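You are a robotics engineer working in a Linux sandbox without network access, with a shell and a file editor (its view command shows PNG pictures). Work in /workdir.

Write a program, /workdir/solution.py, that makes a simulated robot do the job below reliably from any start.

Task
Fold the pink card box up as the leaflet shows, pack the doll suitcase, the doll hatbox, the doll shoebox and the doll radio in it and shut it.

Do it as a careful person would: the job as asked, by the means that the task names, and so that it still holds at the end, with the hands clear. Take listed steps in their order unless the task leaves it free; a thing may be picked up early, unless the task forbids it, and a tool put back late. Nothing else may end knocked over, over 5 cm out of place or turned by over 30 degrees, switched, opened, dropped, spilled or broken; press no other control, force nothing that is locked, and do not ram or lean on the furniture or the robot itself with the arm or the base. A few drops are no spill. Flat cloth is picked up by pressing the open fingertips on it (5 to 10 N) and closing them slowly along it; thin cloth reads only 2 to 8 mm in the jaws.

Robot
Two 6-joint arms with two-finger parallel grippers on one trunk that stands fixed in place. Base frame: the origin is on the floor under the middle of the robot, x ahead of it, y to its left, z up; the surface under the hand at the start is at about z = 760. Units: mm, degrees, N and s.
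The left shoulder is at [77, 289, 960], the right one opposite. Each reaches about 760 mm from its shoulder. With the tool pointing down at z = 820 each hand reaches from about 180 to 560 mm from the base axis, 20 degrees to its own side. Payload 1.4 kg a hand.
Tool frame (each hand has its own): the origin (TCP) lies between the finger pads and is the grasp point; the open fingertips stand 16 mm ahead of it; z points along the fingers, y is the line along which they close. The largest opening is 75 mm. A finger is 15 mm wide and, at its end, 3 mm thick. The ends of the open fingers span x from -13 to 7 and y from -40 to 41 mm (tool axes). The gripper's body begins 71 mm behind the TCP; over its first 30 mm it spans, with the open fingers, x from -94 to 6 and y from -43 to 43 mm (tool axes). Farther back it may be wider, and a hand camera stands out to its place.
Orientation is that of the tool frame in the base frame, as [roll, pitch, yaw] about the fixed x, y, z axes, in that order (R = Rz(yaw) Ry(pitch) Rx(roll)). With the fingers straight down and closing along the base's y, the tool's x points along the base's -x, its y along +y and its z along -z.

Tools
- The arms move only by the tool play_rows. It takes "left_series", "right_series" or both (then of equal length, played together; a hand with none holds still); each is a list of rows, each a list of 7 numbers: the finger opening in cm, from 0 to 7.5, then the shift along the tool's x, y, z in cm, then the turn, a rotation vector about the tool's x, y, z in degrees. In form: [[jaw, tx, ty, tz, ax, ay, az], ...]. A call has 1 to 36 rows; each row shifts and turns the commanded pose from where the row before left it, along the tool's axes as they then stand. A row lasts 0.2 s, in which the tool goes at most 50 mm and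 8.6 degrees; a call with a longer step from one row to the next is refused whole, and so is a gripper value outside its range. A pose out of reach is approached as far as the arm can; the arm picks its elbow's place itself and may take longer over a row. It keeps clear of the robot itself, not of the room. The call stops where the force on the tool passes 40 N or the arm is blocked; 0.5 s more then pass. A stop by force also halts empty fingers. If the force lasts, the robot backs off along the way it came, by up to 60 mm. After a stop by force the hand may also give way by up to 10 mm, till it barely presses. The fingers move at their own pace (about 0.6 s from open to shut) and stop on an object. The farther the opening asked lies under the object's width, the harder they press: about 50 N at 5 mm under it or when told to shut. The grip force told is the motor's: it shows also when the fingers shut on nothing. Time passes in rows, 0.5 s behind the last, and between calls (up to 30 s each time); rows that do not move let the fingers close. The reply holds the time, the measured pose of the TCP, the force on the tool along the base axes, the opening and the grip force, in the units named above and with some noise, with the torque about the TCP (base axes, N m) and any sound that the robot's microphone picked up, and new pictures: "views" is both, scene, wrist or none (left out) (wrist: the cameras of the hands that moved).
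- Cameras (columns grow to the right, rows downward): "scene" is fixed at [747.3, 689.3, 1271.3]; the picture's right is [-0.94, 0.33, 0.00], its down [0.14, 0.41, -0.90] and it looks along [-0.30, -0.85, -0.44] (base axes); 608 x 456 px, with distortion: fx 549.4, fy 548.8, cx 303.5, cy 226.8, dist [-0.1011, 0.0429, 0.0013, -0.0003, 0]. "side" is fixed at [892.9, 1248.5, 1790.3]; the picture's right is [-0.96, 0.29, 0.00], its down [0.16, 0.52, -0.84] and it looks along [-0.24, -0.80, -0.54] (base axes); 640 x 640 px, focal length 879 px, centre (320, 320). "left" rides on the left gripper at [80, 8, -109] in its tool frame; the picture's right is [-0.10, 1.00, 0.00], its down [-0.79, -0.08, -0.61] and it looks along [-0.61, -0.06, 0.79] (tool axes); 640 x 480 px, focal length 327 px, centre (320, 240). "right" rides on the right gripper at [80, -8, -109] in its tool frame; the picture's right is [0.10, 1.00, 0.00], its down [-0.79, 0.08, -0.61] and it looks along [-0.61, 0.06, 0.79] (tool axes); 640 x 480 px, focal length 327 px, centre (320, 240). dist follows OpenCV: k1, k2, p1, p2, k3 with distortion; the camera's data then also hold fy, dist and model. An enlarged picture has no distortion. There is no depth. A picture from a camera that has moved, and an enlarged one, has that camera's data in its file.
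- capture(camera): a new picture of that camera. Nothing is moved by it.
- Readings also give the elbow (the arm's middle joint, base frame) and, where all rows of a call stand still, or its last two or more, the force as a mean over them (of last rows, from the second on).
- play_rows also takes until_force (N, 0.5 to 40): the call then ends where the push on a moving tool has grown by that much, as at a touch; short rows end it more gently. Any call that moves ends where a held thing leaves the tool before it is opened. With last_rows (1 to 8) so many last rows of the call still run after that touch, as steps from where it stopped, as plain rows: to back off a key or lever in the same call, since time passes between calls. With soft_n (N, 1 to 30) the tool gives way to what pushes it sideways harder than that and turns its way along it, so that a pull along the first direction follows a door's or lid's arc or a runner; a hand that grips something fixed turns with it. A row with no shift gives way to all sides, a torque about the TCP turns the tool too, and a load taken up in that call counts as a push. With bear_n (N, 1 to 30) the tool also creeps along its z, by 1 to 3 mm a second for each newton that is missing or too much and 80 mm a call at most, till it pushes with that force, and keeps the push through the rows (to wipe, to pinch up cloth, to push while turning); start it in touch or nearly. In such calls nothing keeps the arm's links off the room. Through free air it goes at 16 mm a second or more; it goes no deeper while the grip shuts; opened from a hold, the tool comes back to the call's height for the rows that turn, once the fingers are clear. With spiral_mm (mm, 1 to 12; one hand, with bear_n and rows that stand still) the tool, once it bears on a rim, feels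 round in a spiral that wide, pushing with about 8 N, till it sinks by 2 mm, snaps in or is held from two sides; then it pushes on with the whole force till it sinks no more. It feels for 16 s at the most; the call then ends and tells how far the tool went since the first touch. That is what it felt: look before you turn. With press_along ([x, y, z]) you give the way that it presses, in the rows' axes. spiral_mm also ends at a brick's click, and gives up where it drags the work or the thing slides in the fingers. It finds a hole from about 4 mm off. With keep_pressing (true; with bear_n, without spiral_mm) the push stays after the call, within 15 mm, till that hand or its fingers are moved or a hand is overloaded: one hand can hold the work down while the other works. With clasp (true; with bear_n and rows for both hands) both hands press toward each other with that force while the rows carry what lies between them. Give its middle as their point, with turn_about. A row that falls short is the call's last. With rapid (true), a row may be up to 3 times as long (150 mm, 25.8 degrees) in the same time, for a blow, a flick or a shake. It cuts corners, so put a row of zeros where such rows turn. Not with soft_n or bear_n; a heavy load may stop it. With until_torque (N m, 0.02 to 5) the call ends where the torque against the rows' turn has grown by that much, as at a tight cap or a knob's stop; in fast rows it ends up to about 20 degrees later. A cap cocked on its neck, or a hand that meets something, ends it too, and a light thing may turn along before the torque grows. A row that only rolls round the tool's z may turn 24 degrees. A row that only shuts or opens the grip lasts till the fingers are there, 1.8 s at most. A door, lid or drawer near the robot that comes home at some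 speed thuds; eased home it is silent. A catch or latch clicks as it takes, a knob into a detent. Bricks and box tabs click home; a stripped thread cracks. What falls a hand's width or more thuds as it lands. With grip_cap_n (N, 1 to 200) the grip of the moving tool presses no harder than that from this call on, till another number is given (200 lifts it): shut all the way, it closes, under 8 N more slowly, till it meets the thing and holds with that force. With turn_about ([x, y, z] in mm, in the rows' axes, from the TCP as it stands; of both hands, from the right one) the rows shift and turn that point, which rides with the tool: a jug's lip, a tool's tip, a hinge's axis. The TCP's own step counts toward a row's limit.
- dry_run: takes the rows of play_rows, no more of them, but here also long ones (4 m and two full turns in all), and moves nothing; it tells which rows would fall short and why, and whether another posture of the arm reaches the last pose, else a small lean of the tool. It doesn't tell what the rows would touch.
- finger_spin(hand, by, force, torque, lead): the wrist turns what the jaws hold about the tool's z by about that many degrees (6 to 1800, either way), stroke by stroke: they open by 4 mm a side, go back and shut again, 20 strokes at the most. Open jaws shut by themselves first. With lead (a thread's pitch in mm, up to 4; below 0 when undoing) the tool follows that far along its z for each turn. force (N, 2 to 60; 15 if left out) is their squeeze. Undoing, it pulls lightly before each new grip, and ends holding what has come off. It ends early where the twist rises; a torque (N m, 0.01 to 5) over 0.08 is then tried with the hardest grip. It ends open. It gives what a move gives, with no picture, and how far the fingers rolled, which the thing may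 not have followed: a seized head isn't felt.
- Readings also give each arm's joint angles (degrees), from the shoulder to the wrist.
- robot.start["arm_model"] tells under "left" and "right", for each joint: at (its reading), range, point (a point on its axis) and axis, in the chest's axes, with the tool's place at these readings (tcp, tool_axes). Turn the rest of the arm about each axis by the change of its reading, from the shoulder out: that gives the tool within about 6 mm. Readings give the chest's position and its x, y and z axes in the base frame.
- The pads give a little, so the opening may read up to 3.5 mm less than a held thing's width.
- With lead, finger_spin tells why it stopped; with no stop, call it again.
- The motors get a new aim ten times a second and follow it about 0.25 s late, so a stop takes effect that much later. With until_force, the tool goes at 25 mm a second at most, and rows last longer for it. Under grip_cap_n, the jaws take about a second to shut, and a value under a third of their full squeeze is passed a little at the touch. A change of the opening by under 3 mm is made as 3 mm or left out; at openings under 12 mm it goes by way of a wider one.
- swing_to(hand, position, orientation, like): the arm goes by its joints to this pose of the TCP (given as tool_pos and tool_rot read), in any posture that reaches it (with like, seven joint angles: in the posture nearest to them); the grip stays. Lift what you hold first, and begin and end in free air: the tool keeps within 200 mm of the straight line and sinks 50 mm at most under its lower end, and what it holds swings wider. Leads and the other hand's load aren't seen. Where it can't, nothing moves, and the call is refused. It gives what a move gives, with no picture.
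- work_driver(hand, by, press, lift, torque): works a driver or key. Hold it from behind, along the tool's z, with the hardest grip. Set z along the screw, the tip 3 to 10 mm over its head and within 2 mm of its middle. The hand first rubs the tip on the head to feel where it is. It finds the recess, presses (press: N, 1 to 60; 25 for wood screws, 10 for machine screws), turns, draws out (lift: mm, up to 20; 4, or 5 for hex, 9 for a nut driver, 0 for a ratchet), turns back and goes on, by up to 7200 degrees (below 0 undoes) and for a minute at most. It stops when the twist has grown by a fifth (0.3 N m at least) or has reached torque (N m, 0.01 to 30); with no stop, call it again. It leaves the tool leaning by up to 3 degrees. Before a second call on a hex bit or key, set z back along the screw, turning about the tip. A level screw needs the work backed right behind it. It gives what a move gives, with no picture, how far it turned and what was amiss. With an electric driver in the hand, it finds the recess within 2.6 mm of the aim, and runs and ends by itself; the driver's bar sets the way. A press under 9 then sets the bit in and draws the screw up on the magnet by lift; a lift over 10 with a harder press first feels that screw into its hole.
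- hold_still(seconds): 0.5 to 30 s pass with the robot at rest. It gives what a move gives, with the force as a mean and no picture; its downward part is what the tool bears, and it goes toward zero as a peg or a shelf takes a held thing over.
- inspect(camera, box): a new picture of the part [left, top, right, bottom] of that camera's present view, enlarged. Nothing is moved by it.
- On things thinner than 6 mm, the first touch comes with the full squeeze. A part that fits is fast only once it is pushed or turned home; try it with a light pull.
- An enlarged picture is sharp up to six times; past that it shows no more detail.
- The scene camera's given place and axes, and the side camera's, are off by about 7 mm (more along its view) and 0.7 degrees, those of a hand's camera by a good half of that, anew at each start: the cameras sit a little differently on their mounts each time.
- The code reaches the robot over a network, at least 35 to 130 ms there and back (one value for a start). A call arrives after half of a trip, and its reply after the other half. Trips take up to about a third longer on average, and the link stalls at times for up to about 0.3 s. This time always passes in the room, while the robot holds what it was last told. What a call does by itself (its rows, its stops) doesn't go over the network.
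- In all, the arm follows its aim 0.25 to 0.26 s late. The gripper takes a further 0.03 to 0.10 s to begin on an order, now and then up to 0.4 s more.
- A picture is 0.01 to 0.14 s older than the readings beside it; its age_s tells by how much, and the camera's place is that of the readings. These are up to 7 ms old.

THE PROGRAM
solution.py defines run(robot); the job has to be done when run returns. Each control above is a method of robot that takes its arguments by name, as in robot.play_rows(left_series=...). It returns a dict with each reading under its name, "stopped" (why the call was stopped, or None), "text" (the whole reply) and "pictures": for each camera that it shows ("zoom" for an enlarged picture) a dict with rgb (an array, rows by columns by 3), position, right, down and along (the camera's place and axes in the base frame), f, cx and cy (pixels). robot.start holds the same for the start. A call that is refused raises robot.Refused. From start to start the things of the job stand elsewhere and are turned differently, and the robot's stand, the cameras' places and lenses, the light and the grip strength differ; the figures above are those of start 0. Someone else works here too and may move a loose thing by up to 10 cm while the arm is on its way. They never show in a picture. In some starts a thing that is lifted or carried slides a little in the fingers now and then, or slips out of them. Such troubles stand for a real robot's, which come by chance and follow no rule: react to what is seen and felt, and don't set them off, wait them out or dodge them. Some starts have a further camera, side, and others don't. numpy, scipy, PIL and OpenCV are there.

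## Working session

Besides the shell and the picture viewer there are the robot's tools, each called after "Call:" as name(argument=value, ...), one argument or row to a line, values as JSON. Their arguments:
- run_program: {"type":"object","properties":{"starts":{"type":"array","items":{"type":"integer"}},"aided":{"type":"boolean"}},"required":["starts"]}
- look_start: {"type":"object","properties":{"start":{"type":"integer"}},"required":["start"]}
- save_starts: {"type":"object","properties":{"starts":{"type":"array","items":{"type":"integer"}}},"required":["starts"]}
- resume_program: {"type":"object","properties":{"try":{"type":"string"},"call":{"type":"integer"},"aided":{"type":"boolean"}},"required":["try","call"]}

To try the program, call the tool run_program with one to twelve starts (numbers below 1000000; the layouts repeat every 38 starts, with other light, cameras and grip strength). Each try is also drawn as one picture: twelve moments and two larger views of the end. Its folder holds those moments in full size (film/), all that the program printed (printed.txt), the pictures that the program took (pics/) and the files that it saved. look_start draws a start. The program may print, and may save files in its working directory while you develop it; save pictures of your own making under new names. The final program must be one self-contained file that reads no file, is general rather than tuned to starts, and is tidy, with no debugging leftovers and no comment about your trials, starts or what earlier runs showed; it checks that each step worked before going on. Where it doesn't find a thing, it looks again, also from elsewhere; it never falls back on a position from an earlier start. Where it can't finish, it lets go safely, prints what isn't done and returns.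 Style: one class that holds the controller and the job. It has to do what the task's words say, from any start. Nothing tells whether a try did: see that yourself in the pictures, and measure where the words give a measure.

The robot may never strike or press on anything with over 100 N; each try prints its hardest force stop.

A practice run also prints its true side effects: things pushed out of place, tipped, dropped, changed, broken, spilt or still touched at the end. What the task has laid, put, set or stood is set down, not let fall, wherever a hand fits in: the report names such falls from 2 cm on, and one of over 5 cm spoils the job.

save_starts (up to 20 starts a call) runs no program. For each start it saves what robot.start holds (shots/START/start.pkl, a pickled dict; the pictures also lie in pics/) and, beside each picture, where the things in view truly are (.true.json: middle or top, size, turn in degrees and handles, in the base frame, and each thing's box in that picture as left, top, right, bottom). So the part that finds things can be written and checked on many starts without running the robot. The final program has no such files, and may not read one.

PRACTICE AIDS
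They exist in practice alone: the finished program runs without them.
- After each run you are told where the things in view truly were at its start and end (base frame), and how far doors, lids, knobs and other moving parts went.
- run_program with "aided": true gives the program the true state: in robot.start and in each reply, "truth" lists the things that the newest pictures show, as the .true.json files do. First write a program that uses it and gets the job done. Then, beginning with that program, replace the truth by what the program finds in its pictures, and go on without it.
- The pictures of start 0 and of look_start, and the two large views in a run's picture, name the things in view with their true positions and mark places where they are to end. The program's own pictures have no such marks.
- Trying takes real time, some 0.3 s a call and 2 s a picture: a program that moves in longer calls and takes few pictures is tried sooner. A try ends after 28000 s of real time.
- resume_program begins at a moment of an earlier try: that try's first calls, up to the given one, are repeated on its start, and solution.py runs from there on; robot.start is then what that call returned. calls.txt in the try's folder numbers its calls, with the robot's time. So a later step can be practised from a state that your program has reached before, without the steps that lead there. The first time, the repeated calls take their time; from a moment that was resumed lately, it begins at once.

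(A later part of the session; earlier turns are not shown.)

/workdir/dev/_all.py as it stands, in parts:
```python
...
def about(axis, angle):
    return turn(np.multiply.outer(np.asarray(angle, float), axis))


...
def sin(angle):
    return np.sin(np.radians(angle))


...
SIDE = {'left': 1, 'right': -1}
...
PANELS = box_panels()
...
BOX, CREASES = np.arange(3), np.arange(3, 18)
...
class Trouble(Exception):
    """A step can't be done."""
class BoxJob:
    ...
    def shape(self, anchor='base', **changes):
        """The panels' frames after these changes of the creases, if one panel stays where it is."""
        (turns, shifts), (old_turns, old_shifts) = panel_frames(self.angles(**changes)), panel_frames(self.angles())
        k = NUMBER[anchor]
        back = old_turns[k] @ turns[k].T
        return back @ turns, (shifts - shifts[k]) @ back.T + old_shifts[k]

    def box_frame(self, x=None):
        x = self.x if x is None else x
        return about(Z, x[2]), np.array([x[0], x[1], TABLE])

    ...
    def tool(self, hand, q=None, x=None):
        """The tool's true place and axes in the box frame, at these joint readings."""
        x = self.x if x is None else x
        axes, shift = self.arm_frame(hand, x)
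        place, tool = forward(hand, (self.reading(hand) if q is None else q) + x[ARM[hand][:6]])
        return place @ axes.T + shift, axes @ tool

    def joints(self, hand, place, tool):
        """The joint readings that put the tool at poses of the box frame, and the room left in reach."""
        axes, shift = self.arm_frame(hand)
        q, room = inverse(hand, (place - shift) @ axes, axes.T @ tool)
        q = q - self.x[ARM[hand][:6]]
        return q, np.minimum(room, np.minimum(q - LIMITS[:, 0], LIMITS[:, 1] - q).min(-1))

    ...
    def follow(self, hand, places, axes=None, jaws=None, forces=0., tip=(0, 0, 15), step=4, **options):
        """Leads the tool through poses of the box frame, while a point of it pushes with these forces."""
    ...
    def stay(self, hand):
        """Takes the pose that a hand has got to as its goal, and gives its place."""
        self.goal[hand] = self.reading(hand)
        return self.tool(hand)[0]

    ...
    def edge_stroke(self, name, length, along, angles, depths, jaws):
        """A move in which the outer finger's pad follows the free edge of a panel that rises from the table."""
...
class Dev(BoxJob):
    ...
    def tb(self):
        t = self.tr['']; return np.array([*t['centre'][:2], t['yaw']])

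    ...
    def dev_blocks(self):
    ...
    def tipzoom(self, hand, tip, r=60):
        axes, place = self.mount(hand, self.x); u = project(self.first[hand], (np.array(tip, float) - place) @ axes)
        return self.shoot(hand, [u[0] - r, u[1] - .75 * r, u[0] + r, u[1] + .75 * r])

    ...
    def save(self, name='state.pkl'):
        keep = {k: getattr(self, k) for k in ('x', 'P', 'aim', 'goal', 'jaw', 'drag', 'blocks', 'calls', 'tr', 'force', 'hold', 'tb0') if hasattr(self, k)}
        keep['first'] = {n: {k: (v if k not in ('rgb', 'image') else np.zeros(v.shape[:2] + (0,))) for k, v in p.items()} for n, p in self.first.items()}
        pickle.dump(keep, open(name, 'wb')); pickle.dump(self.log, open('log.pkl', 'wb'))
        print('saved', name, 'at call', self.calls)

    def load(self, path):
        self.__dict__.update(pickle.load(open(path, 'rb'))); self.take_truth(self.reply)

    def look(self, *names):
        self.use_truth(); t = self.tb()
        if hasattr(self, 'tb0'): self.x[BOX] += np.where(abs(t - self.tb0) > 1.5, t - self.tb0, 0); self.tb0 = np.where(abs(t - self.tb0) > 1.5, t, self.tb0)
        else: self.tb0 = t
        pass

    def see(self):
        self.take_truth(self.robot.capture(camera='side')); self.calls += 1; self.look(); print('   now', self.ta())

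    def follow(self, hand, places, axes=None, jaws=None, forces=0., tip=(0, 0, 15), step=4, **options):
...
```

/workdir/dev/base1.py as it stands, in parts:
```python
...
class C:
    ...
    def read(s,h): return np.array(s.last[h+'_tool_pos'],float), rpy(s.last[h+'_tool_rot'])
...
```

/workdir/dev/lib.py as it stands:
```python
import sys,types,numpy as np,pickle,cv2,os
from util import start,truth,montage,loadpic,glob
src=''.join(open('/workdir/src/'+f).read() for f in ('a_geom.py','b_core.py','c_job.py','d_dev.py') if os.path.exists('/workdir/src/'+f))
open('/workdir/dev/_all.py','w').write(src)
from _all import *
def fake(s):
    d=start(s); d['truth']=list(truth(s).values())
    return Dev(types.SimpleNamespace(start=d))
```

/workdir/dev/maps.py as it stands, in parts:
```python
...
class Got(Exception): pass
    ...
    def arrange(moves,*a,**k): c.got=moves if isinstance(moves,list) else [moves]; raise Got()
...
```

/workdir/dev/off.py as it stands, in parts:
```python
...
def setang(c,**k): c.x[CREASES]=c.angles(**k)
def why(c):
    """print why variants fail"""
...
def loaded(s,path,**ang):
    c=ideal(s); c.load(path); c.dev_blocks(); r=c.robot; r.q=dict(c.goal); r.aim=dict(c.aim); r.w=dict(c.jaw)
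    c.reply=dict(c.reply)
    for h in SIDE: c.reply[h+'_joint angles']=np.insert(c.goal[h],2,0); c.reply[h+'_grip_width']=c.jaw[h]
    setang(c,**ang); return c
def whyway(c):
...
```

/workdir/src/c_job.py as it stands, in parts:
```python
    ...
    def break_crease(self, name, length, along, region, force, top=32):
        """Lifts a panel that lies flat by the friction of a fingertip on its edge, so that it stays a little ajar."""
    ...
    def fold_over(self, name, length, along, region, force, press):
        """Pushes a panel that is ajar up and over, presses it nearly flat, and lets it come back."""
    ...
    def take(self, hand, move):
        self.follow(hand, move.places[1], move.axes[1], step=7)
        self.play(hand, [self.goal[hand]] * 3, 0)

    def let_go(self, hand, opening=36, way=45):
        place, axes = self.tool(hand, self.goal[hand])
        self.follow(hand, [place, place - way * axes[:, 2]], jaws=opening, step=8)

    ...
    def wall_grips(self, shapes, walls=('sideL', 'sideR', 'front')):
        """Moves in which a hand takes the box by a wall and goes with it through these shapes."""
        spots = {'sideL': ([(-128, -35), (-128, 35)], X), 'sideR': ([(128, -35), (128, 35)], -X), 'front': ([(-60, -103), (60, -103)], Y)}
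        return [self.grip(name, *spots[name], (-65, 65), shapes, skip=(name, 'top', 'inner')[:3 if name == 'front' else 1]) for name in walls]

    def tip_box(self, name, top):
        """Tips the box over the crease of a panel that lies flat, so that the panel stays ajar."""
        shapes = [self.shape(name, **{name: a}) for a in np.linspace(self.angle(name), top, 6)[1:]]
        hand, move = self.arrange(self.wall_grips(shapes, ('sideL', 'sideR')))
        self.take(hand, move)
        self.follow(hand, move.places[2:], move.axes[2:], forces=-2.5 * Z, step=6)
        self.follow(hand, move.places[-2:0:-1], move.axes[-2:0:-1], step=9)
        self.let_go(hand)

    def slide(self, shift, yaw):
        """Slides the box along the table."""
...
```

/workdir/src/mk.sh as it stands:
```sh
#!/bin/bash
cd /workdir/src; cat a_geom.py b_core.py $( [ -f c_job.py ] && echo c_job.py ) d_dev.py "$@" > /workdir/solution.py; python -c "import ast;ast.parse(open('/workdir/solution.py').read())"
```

View /workdir/m1.png

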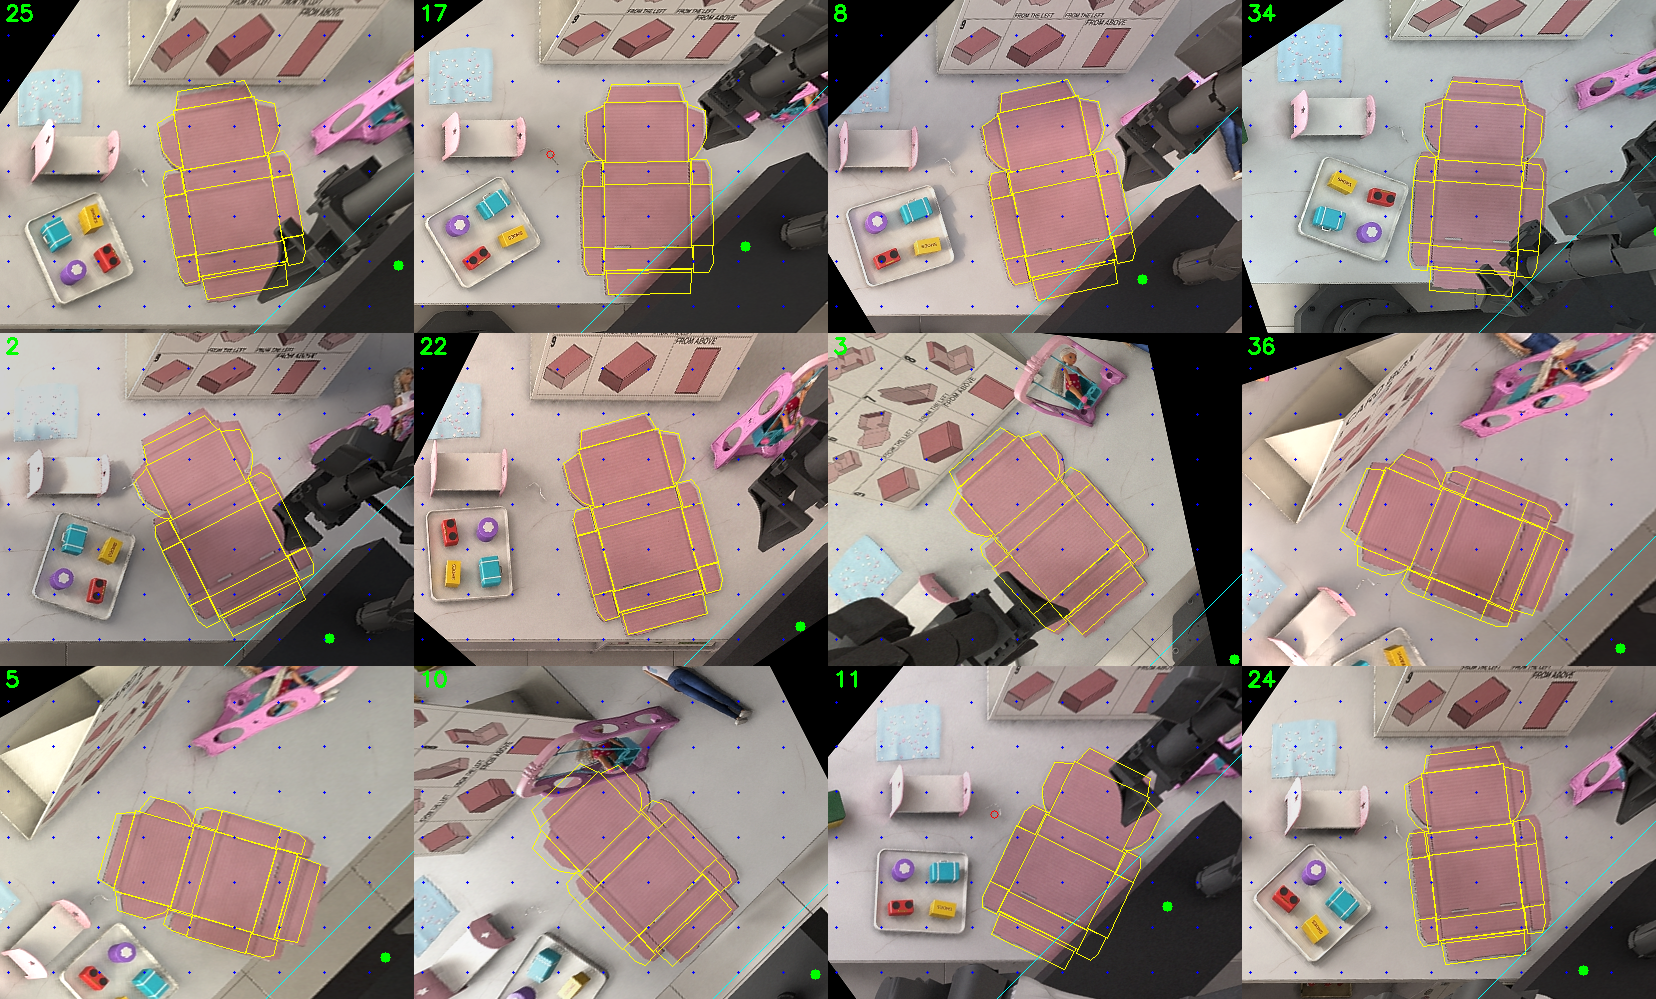

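```bash
cd /workdir; cp src/c_job.py dev/c_job_old4.py
python - <<'EOF'
s=open('/workdir/src/c_job.py').read()
a=s.index('    def tip_box(self')
new='''    def slide(self, poses, tilt=7):
        """Slides the box through poses on the table, as far as one grip goes at a time. It rides on its front edge,
        so that the lid clears low things."""
        while len(poses):
            (turns, shifts), (axes, origin), edge = self.shape(), self.box_frame(), -73 * Y
            steps = [(np.eye(3), 0 * Z)] + [(axes.T @ new, (place - origin) @ axes) for new, place in map(self.box_frame, poses)]

            def moved(step, lift):
                swing = step[0] @ about(X, lift)
                return swing @ turns, (shifts - edge) @ swing.T + step[0] @ edge + step[1]

            reached = [np.cumprod(self.joints(hand, move.places[:400], move.axes[:400])[1] > 9, 1).sum(1) - 3
                       for move in self.wall_grips([moved(step, tilt) for step in steps]) for hand in SIDE]
            for count in range(np.sort(np.ravel(reached))[-25], 0, -1):
                try:
                    hand, move = self.arrange(self.wall_grips([moved(step, tilt) for step in steps[:count + 1]] + [moved(steps[count], 0)]))
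                    break
                except Trouble:
                    continue
            else:
                raise Trouble('the box is out of reach')
            self.take(hand, move)
            self.follow(hand, move.places[2:], move.axes[2:], step=8)
            self.x[BOX], poses = poses[count - 1], poses[count:]
            self.let_go(hand)

    def fold_lid_panel(self, name):
        length, along, region = {'flap': (40.3, (-55, 55), ((-70, 125), (70, 190))),
                                 'wingR': (40, (182, 220), ((-70, 125), (25, 225))),
                                 'wingL': (40, (182, 220), ((-25, 125), (70, 225)))}[name]
        self.break_crease(name, length, along, region, 11)
        self.see()
        self.fold_over(name, length, along, region, 7, 12)
        self.see()
'''
s=s[:a]+new
open('/workdir/src/c_job.py','w').write(s)
EOF
cat > src/e12.py <<'EOF'


def turned(c, pivot, shift, yaw):
    axes, origin = c.box_frame(); out = []
    for u in np.linspace(0, 1, int(max(abs(yaw) / 12, np.linalg.norm(shift) / 30)) + 2)[1:]:
        p = origin + axes @ (np.r_[pivot, 0] + u * np.r_[shift, 0] - about(Z, u * yaw) @ np.r_[pivot, 0])
        out.append([p[0], p[1], c.x[2] + u * yaw])
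    return np.array(out)


def run(robot):
    c = Dev(robot); c.load('/workdir/runs/045_start25/state.pkl'); c.dev_blocks(); c.look()
    c.slide(turned(c, (0, 95), (-10, -30), 175)); print('est', c.x[BOX], 'true', c.tb())
    c.tb0 = c.tb(); c.see(); c.save('turned.pkl')
    c.split = ('break_crease', 'fold_over')
    c.fold_lid_panel('wingL'); c.save()
EOF
cd dev; cat > t37.py <<'EOF'
from off import *
exec(open('/workdir/src/e12.py').read())
c=loaded(25,'/workdir/runs/045_start25/state.pkl'); whyway(c); c.see=lambda:None
c.slide(turned(c, (0, 95), (-10, -30), 175)); print(c.x[BOX]); why(c)
for n in ('wingL','wingR','flap'):
    setang(c,**{n:6}); c.fold_lid_panel(n); setang(c,**{n:92})
EOF
time python t37.py
```

```text
   arranged right q [24.6 63.9 51.1 68.5 82.8 58.9] lean 6 at [-95.6  10.7  33. ] hold None 2s
   arranged right q [ -1.   30.8 110.7  41.7  91.   73.5] lean 3 at [-95.6   3.4  33. ] hold None 1s
[ 529.4 -210.5   50.1]
  opt left 0 reach 223 / 1500 best []
     key 0 {'beam': (4.2, 0.08)}
     key 1 {'beam': (-7.3, 0.0)}
     key 2 {'beam': (-4.7, 0.0)}
     key 3 {'beam': (-4.5, 0.0)}
     key 4 {'beam': (-2.9, 0.0)}
     key 5 {'beam': (-0.1, 0.0)}
     key 6 {'beam': (3.6, 0.05)}
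  opt right 24 reach 1257 / 1500 best [5.3]
  opt left 200 reach 688 / 2500 best [4.7]
   arranged right q [ 16.5  19.3 135.4  21.1  83.6  56.2] lean 8 at [-123.3  204.3   17.5] hold (array([ 57.3, 197. ,  18.9]), 6) 2s
  opt left 16 reach 236 / 1500 best [0.9]
  opt right 24 reach 1254 / 1500 best [5.2]
  opt left 1 reach 1 / 1 best [11.4]
  opt left 100 reach 687 / 2500 best [4.6]
  opt right 200 reach 1088 / 2500 best [4.7]
   arranged right q [ 19.7  21.8 130.8  24.7  85.   59.3] lean 6 at [-107.3  209.2   18.5] hold (array([ 49. , 196.9,  18.4]), 27) 2s
  opt left 24 reach 331 / 1500 best [4.7]
  opt right 24 reach 374 / 1500 best [2.5]
  opt right 200 reach 1214 / 2500 best [5.1]
  opt left 200 reach 632 / 2500 best [4.3]
   arranged left q [34.5 65.2 49.6 58.3 82.4 -4.3] lean 8 at [122.2 197.6  17.2] hold (array([-49.5, 181.4,  18.7]), 3) 3s
  opt left 24 reach 348 / 1500 best [4.7]
  opt right 24 reach 710 / 1500 best [4.2]
  opt right 1 reach 1 / 1 best [11.4]
  opt right 100 reach 1202 / 2500 best [4.7]
  opt left 200 reach 646 / 2500 best [4.5]
   arranged left q [35.2 65.  49.6 58.8 79.5 -3.4] lean 10 at [107.8 197.8  19.8] hold (array([-42.6, 201.4,  18.3]), 24) 2s
  opt left 24 reach 1441 / 1500 best [5.2]
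  opt right 24 reach 577 / 1500 best [5.4]
  opt left 200 reach 596 / 2500 best [4.4]
  opt right 200 reach 1115 / 2500 best [4.9]
   arranged left q [ 46.   36.3 105.2  31.5  89.6  96.6] lean 7 at [  6.2 284.5  17.4] hold (array([-58.1, 151.5,  18.8]), 4) 3s
  opt left 24 reach 1402 / 1500 best [5.3]
  opt right 24 reach 548 / 1500 best [5.3]
  opt right 1 reach 1 / 1 best [11.4]
  opt right 100 reach 1130 / 2500 best [4.7]
  opt left 200 reach 592 / 2500 best [4.]
   arranged left q [ 45.5  38.4 101.5  32.1  86.8  96.1] lean 8 at [  0.5 269.4  19.4] hold (array([-70.1, 149.7,  18.9]), 18) 2s
real	0m17.320s
user	0m17.261s
sys	0m0.475s
```

```bash
cd /workdir; sed -i "s/c.split = ('break_crease', 'fold_over')/c.split = ('fold_over',)/" src/e12.py; cd src; ./mk.sh e12.py
```

```text
(no output)
```

Call:
resume_program(
  try="045_start25",
  call=169,
  aided=true,
)

```text
start 25: the program ran to its end; ended at 570 s after 49 calls; force stops 0; side effects: gift lid is still touched; picture: runs/048_start25/film.png
truly, at the start (base frame, mm): pink card box middle [397.0, -119.0, 761.0], turned -125.0 degrees; doll suitcase middle [655.0, 205.0, 773.0], turned 163.0 degrees; pink card box inside top [399.0, -120.0, 763.0], turned -125.0 degrees; doll hatbox middle [569.0, 235.0, 773.0], turned 159.0 degrees; doll shoebox middle [624.0, 125.0, 773.0], turned 152.0 degrees; doll radio middle [539.0, 158.0, 772.0], turned 165.0 degrees; pink card box inner wall middle [275.0, -32.0, 761.0], turned to 0.0 degrees (shut 90.0, open 0.0); pink card box wall top middle [297.0, -48.0, 761.0], turned to -0.0 degrees (shut 90.0, open 0.0); pink card box front wall middle [319.0, -64.0, 761.0], turned to -0.0 degrees (shut 90.0, open 0.0); pink card box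 right front ear middle [248.0, -161.0, 761.0], turned to -0.0 degrees (shut 90.0, open 0.0); pink card box right side middle [328.0, -217.0, 761.0], turned to 0.0 degrees (shut 90.0, open 0.0); pink card box left front ear middle [387.0, 36.0, 761.0], turned to -0.0 degrees (shut 90.0, open 0.0); pink card box left side middle [467.0, -20.0, 761.0], turned to 0.0 degrees (shut 90.0, open 0.0); pink card box back wall middle [476.0, -174.0, 761.0], turned to -0.0 degrees (shut 90.0, open 0.0); pink card box right back ear middle [406.0, -272.0, 761.0], turned to 0.0 degrees (shut 90.0, open 0.0); small white tray middle [597.0, 180.0, 765.0], turned 159.0 degrees
truly, at the end (base frame, mm): pink card box middle [531.0, -218.0, 762.0], turned 49.0 degrees; doll suitcase middle [655.0, 205.0, 773.0], turned 163.0 degrees; pink card box inside top [530.0, -217.0, 763.0], turned 49.0 degrees; doll hatbox middle [569.0, 235.0, 773.0], turned 159.0 degrees; doll shoebox middle [624.0, 125.0, 773.0], turned 152.0 degrees; doll radio middle [539.0, 158.0, 772.0], turned 165.0 degrees; pink card box lid middle [391.0, -96.0, 761.0], turned to 0.0 degrees (shut 90.0, open 0.0); pink card box right lid wing middle [461.0, -11.0, 762.0], turned to 0.1 degrees (shut 90.0, open 0.0); pink card box left lid wing middle [316.0, -177.0, 762.0], turned to 0.0 degrees (shut 90.0, open 0.0); pink card box lid flap middle [326.0, -40.0, 762.0], turned to 0.2 degrees (shut 90.0, open 0.0); pink card box back wall middle [459.0, -156.0, 761.0], turned to -0.0 degrees (shut 90.0, open 0.0); pink card box right back ear middle [526.0, -122.0, 785.0], turned to 92.7 degrees (shut 90.0, open 0.0); pink card box left back ear middle [436.0, -227.0, 785.0], turned to 93.8 degrees (shut 90.0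, open 0.0); pink card box right side middle [594.0, -146.0, 786.0], turned to 90.1 degrees (shut 90.0, open 0.0); twist tie middle [616.0, -32.0, 764.0], turned -135.0 degrees; pink card box left side middle [468.0, -291.0, 786.0], turned to 91.6 degrees (shut 90.0, open 0.0)
truly, parts that move: pink card box inner wall turns from 90 (shut) to 0 (open) degrees: 0 at the start, 0 to 90.2 on the way, 90.2 at the end; pink card box wall top turns from 90 (shut) to 0 (open) degrees: -0 at the start, -0 to 89 on the way, 89 at the end; pink card box front wall turns from 90 (shut) to 0 (open) degrees: -0 at the start, -0 to 89.4 on the way, 89.4 at the end; pink card box right front ear turns from 90 (shut) to 0 (open) degrees: -0 at the start, -0 to -0 on the way, -0 at the end; pink card box right side turns from 90 (shut) to 0 (open) degrees: 0 at the start, 0 to 90.1 on the way, 90.1 at the end; pink card box left front ear turns from 90 (shut) to 0 (open) degrees: -0 at the start, -0 to -0 on the way, -0 at the end; pink card box left side turns from 90 (shut) to 0 (open) degrees: 0 at the start, 0 to 91.6 on the way, 91.6 at the end; pink card box back wall turns from 90 (shut) to 0 (open) degrees: -0 at the start, -1 to 1.3 on the way, -0 at the end
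9] err [10.9 -0.8  1.2] F [-9.3  0.3 -0.1] w 31.0   t=528/97
190 r break_crease tip [-47.1 175.1  53.8] err [ 76.7 -24.5  30.5] F [-0.4 -0.  -1.4] w 30.1   t=530/101
191 r break_crease tip [-59.3 177.2  68.3] err [-2.2  2.1 -0.5] F [ 1.9 -1.4 -1.2] w 30.1   t=532/105
   now 
   arranged right q [ 19.7  21.7 130.9  24.7  85.   59.3] lean 6 at [-107.5  209.2   18.5] hold (array([ 49. , 196.9,  18.4]), 27) 20s
197 r fold_over tip [-139.2  205.4    0.7] err [-3.5  1.   1.7] F [-0.6  0.1  5. ] w 59.9   t=548/129
198   key 0 tip [-129.7  204.4    1.3] err [ 2.  -0.   1.3] F [-8.5 -0.1 -0.4] w 60.7   t=548/131
199   key 1 tip [-129.1  204.4    4.5] err [0.3 0.1 0.4] F [-7.8 -0.3 -3. ] w 60.7 wingL=4  t=550/133
200   key 2 tip [-129.   204.5    9.3] err [-3.9  0.2 -2.7] F [-8.2 -1.  -3.4] w 60.8 wingL=12  t=551/135
201   key 3 tip [-65.9 189.8  34.6] err [ 53.8 -14.6  16.1] F [-0.9  0.9  0.6] w 57.8 wingL=0  t=552/137
202   key 4 tip [-71.7 193.2  34.3] err [ 44.4 -11.2  11.7] F [-1.2  0.  -0.2] w 47.9   t=553/139
203   key 5 tip [-76.6 196.6  31.5] err [34.6 -7.7  7.1] F [-0.5  1.2  0.3] w 38.0   t=554/141
204   key 6 tip [-76.5 197.4  34.6] err [31.9 -7.   5.6] F [-0.7 -0.2 -1.6] w 30.1   t=555/142
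205   key 7 tip [-71.3 197.4  30.7] err [29.6 -7.   2.3] F [-2.2  0.4  0.3] w 30.1   t=556/144
206   key 8 tip [-65.3 197.1  25.2] err [28.5 -7.2 -0.7] F [-0.8  0.4  0.4] w 30.1   t=557/145
207   key 9 tip [-59.9 195.2  17. ] err [27.6 -9.2 -4.6] F [-0.8  0.6  0.6] w 30.1   t=558/147
208   key 10 tip [-58.3 195.7   7.8] err [24.2 -8.7 -8. ] F [-2.6 -0.2  0.4] w 30.1   t=559/149
209   key 11 tip [-58.8 194.1   0.9] err [ 19.2 -10.3  -2.6] F [-2.9 -0.1  9. ] w 30.1   t=561/151
210   key 0 tip [-73.2 200.7   2.4] err [ 4.9 -3.7 -1.1] F [ 1.2 -1.1 -0.8] w 30.1   t=562/154
211   key 1 tip [-86.4 205.9  15.3] err [-3.9  1.5 -0.4] F [ 0.6 -0.4 -0.5] w 30.1   t=563/156
212   key 2 tip [-90.1 205.7  20.4] err [-2.6  1.4 -1.1] F [ 1.8 -0.6 -0.7] w 30.1   t=564/158
213   key 3 tip [-95.4 205.6  24.9] err [-1.7  1.3 -1. ] F [ 2.2  0.4 -1.1] w 30.1   t=565/159
214   key 4 tip [-102.7  205.5   27.2] err [-1.9  1.1 -1.2] F [ 1.5 -0.2 -0.7] w 30.1   t=566/161
215   key 5 tip [-110.3  204.8   27.8] err [-1.8  0.4 -1.1] F [ 1.2  0.1 -0.2] w 30.1   t=567/163
216   key 6 tip [-125.5  205.3   28.5] err [-3.1  0.9 -0.4] F [ 1.9  0.2 -0.5] w 30.1   t=568/164
217   key 7 tip [-124.2  204.7   58.6] err [-1.8  0.3 -0.4] F [ 0.5  0.  -1. ] w 30.1   t=570/167
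   now 
saved state.pkl at call 218
```

```bash
cd /workdir; head -22 runs/048_start25/printed.txt | cut -c1-220; grep -n "break_crease" -A3 runs/03[0-4]_start25/printed.txt | cut -c1-200 | head -30
```

```text
   arranged right q [24.6 63.9 51.1 68.5 82.8 58.9] lean 6 at [-95.6  10.7  33. ] hold None 13s
172 r take tip [-95.2   7.7  19.8] err [ 0.8 -1.5  1.7] F [0.6 0.  0.6] w 36.0 front=89 top=89 inner=90 back=1 lid=1? sideR=90 sideL=92 earR=90? earL=90? rearR=93 rearL=94 box [ 397. -121. -126.] t=474/15
175 r slide tip [123.1  74.8  18.7] err [ 2.4 -0.2  0.7] F [-0.   0.7  2.1] w 2.2 back=-0 lid=-0? box [ 483. -252.   14.] t=487/43
176 r let_go tip [-97.3  12.9  63. ] err [-2.5 -0.7  0.2] F [ 0.1  0.1 -1.9] w 36.4   t=489/46
   arranged right q [ -1.   30.8 110.7  41.7  91.   73.5] lean 3 at [-95.6   3.4  33. ] hold None 10s
179 r take tip [-98.    3.1  18.4] err [-1.9  0.3  0.4] F [0.  0.1 0.8] w 36.4   t=501/58
181 r slide tip [-29.1 -32.4  19.1] err [-1.  -2.7  1.1] F [ 2.  -1.1  1. ] w 2.2  box [ 531. -219.   49.] t=506/69
182 r let_go tip [-97.9   5.4  61.2] err [-3.2  0.8 -1.7] F [-0.6 -0.7 -1.3] w 36.0   t=509/73
est [ 529.4 -210.5   50.1] true [ 531. -218.   49.]
   now 
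saved turned.pkl at call 183
   arranged right q [ 16.5  19.3 135.4  21.1  83.6  56.2] lean 8 at [-123.3  204.3   17.5] hold (array([ 57.3, 197. ,  18.9]), 6) 17s
188 r break_crease tip [-140.   200.5    0.7] err [-4.   1.   2.2] F [-0.9  0.9  7. ] w 30.1   t=527/94
189 r break_crease tip [-129.1  199.7    1.9] err [10.9 -0.8  1.2] F [-9.3  0.3 -0.1] w 31.0   t=528/97
190 r break_crease tip [-47.1 175.1  53.8] err [ 76.7 -24.5  30.5] F [-0.4 -0.  -1.4] w 30.1   t=530/101
191 r break_crease tip [-59.3 177.2  68.3] err [-2.2  2.1 -0.5] F [ 1.9 -1.4 -1.2] w 30.1   t=532/105
   now 
   arranged right q [ 19.7  21.7 130.9  24.7  85.   59.3] lean 6 at [-107.5  209.2   18.5] hold (array([ 49. , 196.9,  18.4]), 27) 20s
197 r fold_over tip [-139.2  205.4    0.7] err [-3.5  1.   1.7] F [-0.6  0.1  5. ] w 59.9   t=548/129
198   key 0 tip [-129.7  204.4    1.3] err [ 2.  -0.   1.3] F [-8.5 -0.1 -0.4] w 60.7   t=548/131
199   key 1 tip [-129.1  204.4    4.5] err [0.3 0.1 0.4] F [-7.8 -0.3 -3. ] w 60.7 wingL=4  t=550/133
200   key 2 tip [-129.   204.5    9.3] err [-3.9  0.2 -2.7] F [-8.2 -1.  -3.4] w 60.8 wingL=12  t=551/135
```

```bash
cd /workdir; cat > src/e13.py <<'EOF'


def bench():
    import sys, threading
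    out = []
    for name, f in (('loop', lambda: sum(i * i for i in range(1000000))), ('sin', lambda: [np.sin(np.arange(1e6)) for _ in range(5)]),
                    ('small', lambda: [np.ones((20000, 3, 3)) @ np.ones((20000, 3, 3)) for _ in range(20)]),
                    ('gemm', lambda: [np.ones((20000, 3)) @ np.ones((3, 8)) for _ in range(200)]),
                    ('alloc', lambda: [np.ones(2000000) + 1 for _ in range(20)]),
                    ('tiny', lambda: [np.cross(X, Y) for _ in range(3000)])):
        t, p = time.time(), time.process_time(); f(); out.append(f'{name} {time.time() - t:.2f}/{time.process_time() - p:.2f}')
    print(out, sys.gettrace(), sys.getprofile(), threading.active_count(), {k: v for k, v in os.environ.items() if 'THREAD' in k or 'MALLOC' in k}, np.__version__)


def run(robot):
    bench()
    c = Dev(robot); c.load('/workdir/runs/048_start25/turned.pkl'); c.dev_blocks(); c.look()
    name, length, along, region = 'wingL', 40, (182, 220), ((-25, 125), (70, 225))
    out = np.cross(Z, PANELS[name][2])
    hand, move = c.arrange(c.edge_stroke(name, length, along, np.linspace(0, 32, 5), [0] * 5, [30] * 5), region, 5 * out - 28 * Z)
    for force in (11, 15):
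        c.follow(hand, move.places[1] - 1.5 * Z, move.axes[1], tip=move.tip)
        c.follow(hand, c.stay(hand), forces=-force * out - 2 * Z, tip=move.tip)
        p = c.stay(hand)
        for up in (0, 1, 2, 3, 4, 5, 6, 7):
            c.follow(hand, p + up * 2 * Z, forces=-force * out + .6 * up * Z, tip=move.tip)
            if up in (2, 4): c.tipzoom(hand, move.tip)
            if (c.tool(hand)[0] - p) @ out < -20: break
        c.follow(hand, move.places[0], tip=move.tip); c.see()
EOF
cd src; ./mk.sh e13.py; cd ../dev; python -c "
from lib import *
import time,os
exec(open('/workdir/src/e13.py').read()); bench()"
```

```text
['loop 0.06/0.05', 'sin 0.10/0.09', 'small 0.02/0.02', 'gemm 0.24/0.23', 'alloc 0.10/0.10', 'tiny 0.05/0.05'] None None 1 {} 2.3.5
```

Call:
resume_program(
  try="048_start25",
  call=183,
  aided=true,
)

```text
start 25: the program ran to its end; ended at 549 s after 31 calls; force stops 0; side effects: gift lid is still touched; picture: runs/049_start25/film.png
truly, at the start (base frame, mm): pink card box middle [397.0, -119.0, 761.0], turned -125.0 degrees; doll suitcase middle [655.0, 205.0, 773.0], turned 163.0 degrees; pink card box inside top [399.0, -120.0, 763.0], turned -125.0 degrees; doll hatbox middle [569.0, 235.0, 773.0], turned 159.0 degrees; doll shoebox middle [624.0, 125.0, 773.0], turned 152.0 degrees; doll radio middle [539.0, 158.0, 772.0], turned 165.0 degrees; pink card box inner wall middle [275.0, -32.0, 761.0], turned to 0.0 degrees (shut 90.0, open 0.0); pink card box wall top middle [297.0, -48.0, 761.0], turned to -0.0 degrees (shut 90.0, open 0.0); pink card box front wall middle [319.0, -64.0, 761.0], turned to -0.0 degrees (shut 90.0, open 0.0); pink card box right front ear middle [248.0, -161.0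, 761.0], turned to -0.0 degrees (shut 90.0, open 0.0); pink card box right side middle [328.0, -217.0, 761.0], turned to 0.0 degrees (shut 90.0, open 0.0); pink card box left front ear middle [387.0, 36.0, 761.0], turned to -0.0 degrees (shut 90.0, open 0.0); pink card box left side middle [467.0, -20.0, 761.0], turned to 0.0 degrees (shut 90.0, open 0.0); pink card box back wall middle [476.0, -174.0, 761.0], turned to -0.0 degrees (shut 90.0, open 0.0); pink card box right back ear middle [406.0, -272.0, 761.0], turned to 0.0 degrees (shut 90.0, open 0.0); small white tray middle [597.0, 180.0, 765.0], turned 159.0 degrees
truly, at the end (base frame, mm): pink card box middle [531.0, -218.0, 762.0], turned 49.0 degrees; doll suitcase middle [655.0, 205.0, 773.0], turned 163.0 degrees; pink card box inside top [530.0, -217.0, 763.0], turned 49.0 degrees; doll hatbox middle [569.0, 235.0, 773.0], turned 159.0 degrees; doll shoebox middle [624.0, 125.0, 773.0], turned 152.0 degrees; doll radio middle [539.0, 158.0, 772.0], turned 165.0 degrees; pink card box left lid wing middle [320.0, -173.0, 775.0], turned to 47.6 degrees (shut 90.0, open 0.0); pink card box lid middle [391.0, -96.0, 761.0], turned to 0.0 degrees (shut 90.0, open 0.0); pink card box right lid wing middle [460.0, -11.0, 761.0], turned to 0.1 degrees (shut 90.0, open 0.0); pink card box lid flap middle [326.0, -40.0, 762.0], turned to 0.1 degrees (shut 90.0, open 0.0); pink card box back wall middle [459.0, -156.0, 761.0], turned to -0.0 degrees (shut 90.0, open 0.0); pink card box right back ear middle [526.0, -122.0, 785.0], turned to 92.7 degrees (shut 90.0, open 0.0); pink card box left back ear middle [436.0, -227.0, 785.0], turned to 93.8 degrees (shut 90.0, open 0.0); twist tie middle [616.0,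 -32.0, 764.0], turned -135.0 degrees; pink card box left side middle [468.0, -291.0, 786.0], turned to 91.6 degrees (shut 90.0, open 0.0); pink card box right side middle [594.0, -146.0, 786.0], turned to 90.1 degrees (shut 90.0, open 0.0)
truly, parts that move: pink card box inner wall turns from 90 (shut) to 0 (open) degrees: 0 at the start, 0 to 90.2 on the way, 90.2 at the end; pink card box wall top turns from 90 (shut) to 0 (open) degrees: -0 at the start, -0 to 89 on the way, 89 at the end; pink card box front wall turns from 90 (shut) to 0 (open) degrees: -0 at the start, -0 to 89.4 on the way, 89.4 at the end; pink card box right front ear turns from 90 (shut) to 0 (open) degrees: -0 at the start, -0 to -0 on the way, -0 at the end; pink card box right side turns from 90 (shut) to 0 (open) degrees: 0 at the start, 0 to 90.1 on the way, 90.1 at the end; pink card box left front ear turns from 90 (shut) to 0 (open) degrees: -0 at the start, -0 to -0 on the way, -0 at the end; pink card box left side turns from 90 (shut) to 0 (open) degrees: 0 at the start, 0 to 91.6 on the way, 91.6 at the end; pink card box back wall turns from 90 (shut) to 0 (open) degrees: -0 at the start, -1 to 1.3 on the way, -0 at the end
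y 0.05/0.05'] None None 1 {'OPENBLAS_NUM_THREADS': '1', 'OMP_NUM_THREADS': '1'} 2.3.5
   arranged right q [ 17.5  21.2 132.5  25.1  84.3  57.1] lean 5 at [-122.4  207.7   16.9] hold (array([ 44.4, 204.6,  18.7]), 3) 18s
188 r run tip [-139.2  204.9    0.6] err [-3.2  1.7  2.1] F [0.1 0.7 3.2] w 30.1 front=89? top=89? inner=90? sideR=90 sideL=92 earR=90? earL=90? rearR=93 rearL=94 box [ 531. -218.   49.] t=528/88
189 r run tip [-128.9  203.4    1.5] err [10.4 -1.5  1. ] F [-9.3  1.2 -0.2] w 31.0   t=529/91
190 r run tip [-128.3  203.4    1.6] err [0.5 0.  0.1] F [-10.4  -1.   -0.6] w 31.1   t=530/92
191 r run tip [-128.   203.2    3.8] err [ 0.9 -0.2  0.2] F [-10.4   0.4  -2.6] w 31.1 wingL=3  t=530/94
192 r run tip [-128.2  203.7    5.6] err [0.7 0.3 0.1] F [-9.8 -0.8 -2.7] w 31.1 wingL=6  t=531/96
194 r run tip [-127.9  203.5    8.2] err [1.  0.2 0.7] F [-10.7   0.   -2.8] w 31.1 wingL=10  t=532/98
195 r run tip [-127.4  203.2   11.1] err [ 1.5 -0.1  1.6] F [-10.8  -0.4  -3. ] w 31.0 wingL=14  t=533/100
197 r run tip [-126.7  202.9   13.2] err [ 2.2 -0.5  1.7] F [-10.3  -0.4  -2.9] w 31.1 wingL=17  t=534/102
198 r run tip [-125.8  203.1   15.9] err [ 3.  -0.3  2.4] F [-10.7  -1.1  -2.8] w 31.1 wingL=21  t=535/104
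199 r run tip [-123.9  202.6   20. ] err [ 5.  -0.7  4.5] F [-10.9   0.1  -1.1] w 31.1 wingL=27  t=536/105
200 r run tip [-137.4  206.1   31.2] err [-2.   2.8  1.7] F [ 1.8 -0.9 -0.4] w 30.1 wingL=8  t=537/108
   now 
202 r run tip [-139.2  204.5    1.5] err [-3.2  1.3  3. ] F [-2.9  0.   3.3] w 29.9 wingL=2  t=539/112
203 r run tip [-126.6  202.8    2.6] err [12.6 -1.7  1.2] F [-12.3   0.2  -0.2] w 31.3 wingL=7  t=541/114
204 r run tip [-126.1  202.8    2.7] err [0.5 0.  0.1] F [-13.9  -1.1   0.3] w 31.5   t=542/116
205 r run tip [-125.4  202.7    7.6] err [ 1.2 -0.1  2.9] F [-14.6   1.3   0.1] w 31.5 wingL=14  t=542/118
206 r run tip [-124.8  202.8    9.4] err [ 1.8 -0.   2.7] F [-15.4   1.6   0.6] w 31.5 wingL=17  t=543/120
208 r run tip [-124.   202.7   11.9] err [ 2.6 -0.1  3.3] F [-14.2   1.1   0.5] w 31.5 wingL=20  t=544/122
209 r run tip [-122.6  203.    16.1] err [4.  0.2 5.5] F [-12.9   0.    1.9] w 31.3 wingL=27  t=545/123
211 r run tip [-119.1  202.9   22.1] err [7.4 0.1 9.5] F [-13.7  -0.3   4.2] w 31.3 wingL=37  t=546/126
212 r run tip [-82.1 201.   40.5] err [44.4 -1.8 25.9] F [-6.4  2.7 -0.1] w 30.4 wingL=104  t=547/128
213 r run tip [-137.5  204.8   30.6] err [-2.4  1.6  1.3] F [ 2.8 -0.4 -0.8] w 30.1 wingL=48  t=549/130
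   now
```

```bash
cd /workdir; head -1 runs/049_start25/printed.txt; grep -n "play_rows" runs/049_start25/calls.txt | sed -n '1,8p'; tail -32 runs/049_start25/calls.txt | head -8; cd dev; cat > t40.py <<'EOF'
from off import *
import cProfile,pstats
c=loaded(25,'/workdir/runs/048_start25/turned.pkl')
name, length, along, region = 'wingL', 40, (182, 220), ((-25, 125), (70, 225))
def f(): c.arrange(c.edge_stroke(name, length, along, np.linspace(0, 32, 5), [0] * 5, [30] * 5), region, - 28 * Z)
cProfile.run('f()','/tmp/p'); pstats.Stats('/tmp/p').sort_stats('tottime').print_stats(12)
EOF
OPENBLAS_NUM_THREADS=1 python t40.py | cut -c1-150 | grep -v "^$"
```

```text
['loop 0.05/0.05', 'sin 0.10/0.10', 'small 0.02/0.02', 'gemm 0.21/0.20', 'alloc 0.11/0.11', 'tiny 0.05/0.05'] None None 1 {'OPENBLAS_NUM_THREADS': '1', 'OMP_NUM_THREADS': '1'} 2.3.5
1:1 2.8 s play_rows
2:2 4.4 s play_rows
4:4 10.8 s play_rows
6:6 19.7 s play_rows
7:7 23.7 s play_rows
9:9 28.1 s play_rows
11:11 31.0 s play_rows
13:13 39.1 s play_rows
183 509.0 s capture
184 514.1 s play_rows
185 519.0 s play_rows
186 521.8 s play_rows
187 525.0 s play_rows
188 527.5 s play_rows
189 528.7 s play_rows
190 529.5 s play_rows
   arranged right q [ 17.5  21.2 132.5  25.1  84.3  57.1] lean 5 at [-122.4  207.7   16.9] hold (array([ 44.4, 204.6,  18.7]), 3) 2s
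Thu Dec 31 22:33:06 2026    /tmp/p
         134042 function calls (133999 primitive calls) in 2.194 seconds
   Ordered by: internal time
   List reduced from 322 to 12 due to restriction <12>
   ncalls  tottime  percall  cumtime  percall filename:lineno(function)
     5062    1.295    0.000    1.295    0.000 {method 'reduce' of 'numpy.ufunc' objects}
       37    0.547    0.015    2.043    0.055 /workdir/dev/_all.py:600(gaps)
       93    0.080    0.001    0.121    0.001 /workdir/dev/_all.py:425(arm_balls)
     1060    0.022    0.000    0.024    0.000 /workdir/dev/_all.py:18(turn)
      557    0.017    0.000    0.097    0.000 /workdir/dev/_all.py:267(panel_gap)
       28    0.016    0.001    0.044    0.002 /workdir/dev/_all.py:626(apart)
      557    0.015    0.000    0.080    0.000 /workdir/dev/_all.py:259(outside)
        6    0.013    0.002    0.032    0.005 /workdir/dev/_all.py:104(inverse)
      154    0.011    0.000    0.024    0.000 /workdir/dev/_all.py:84(chain)
```

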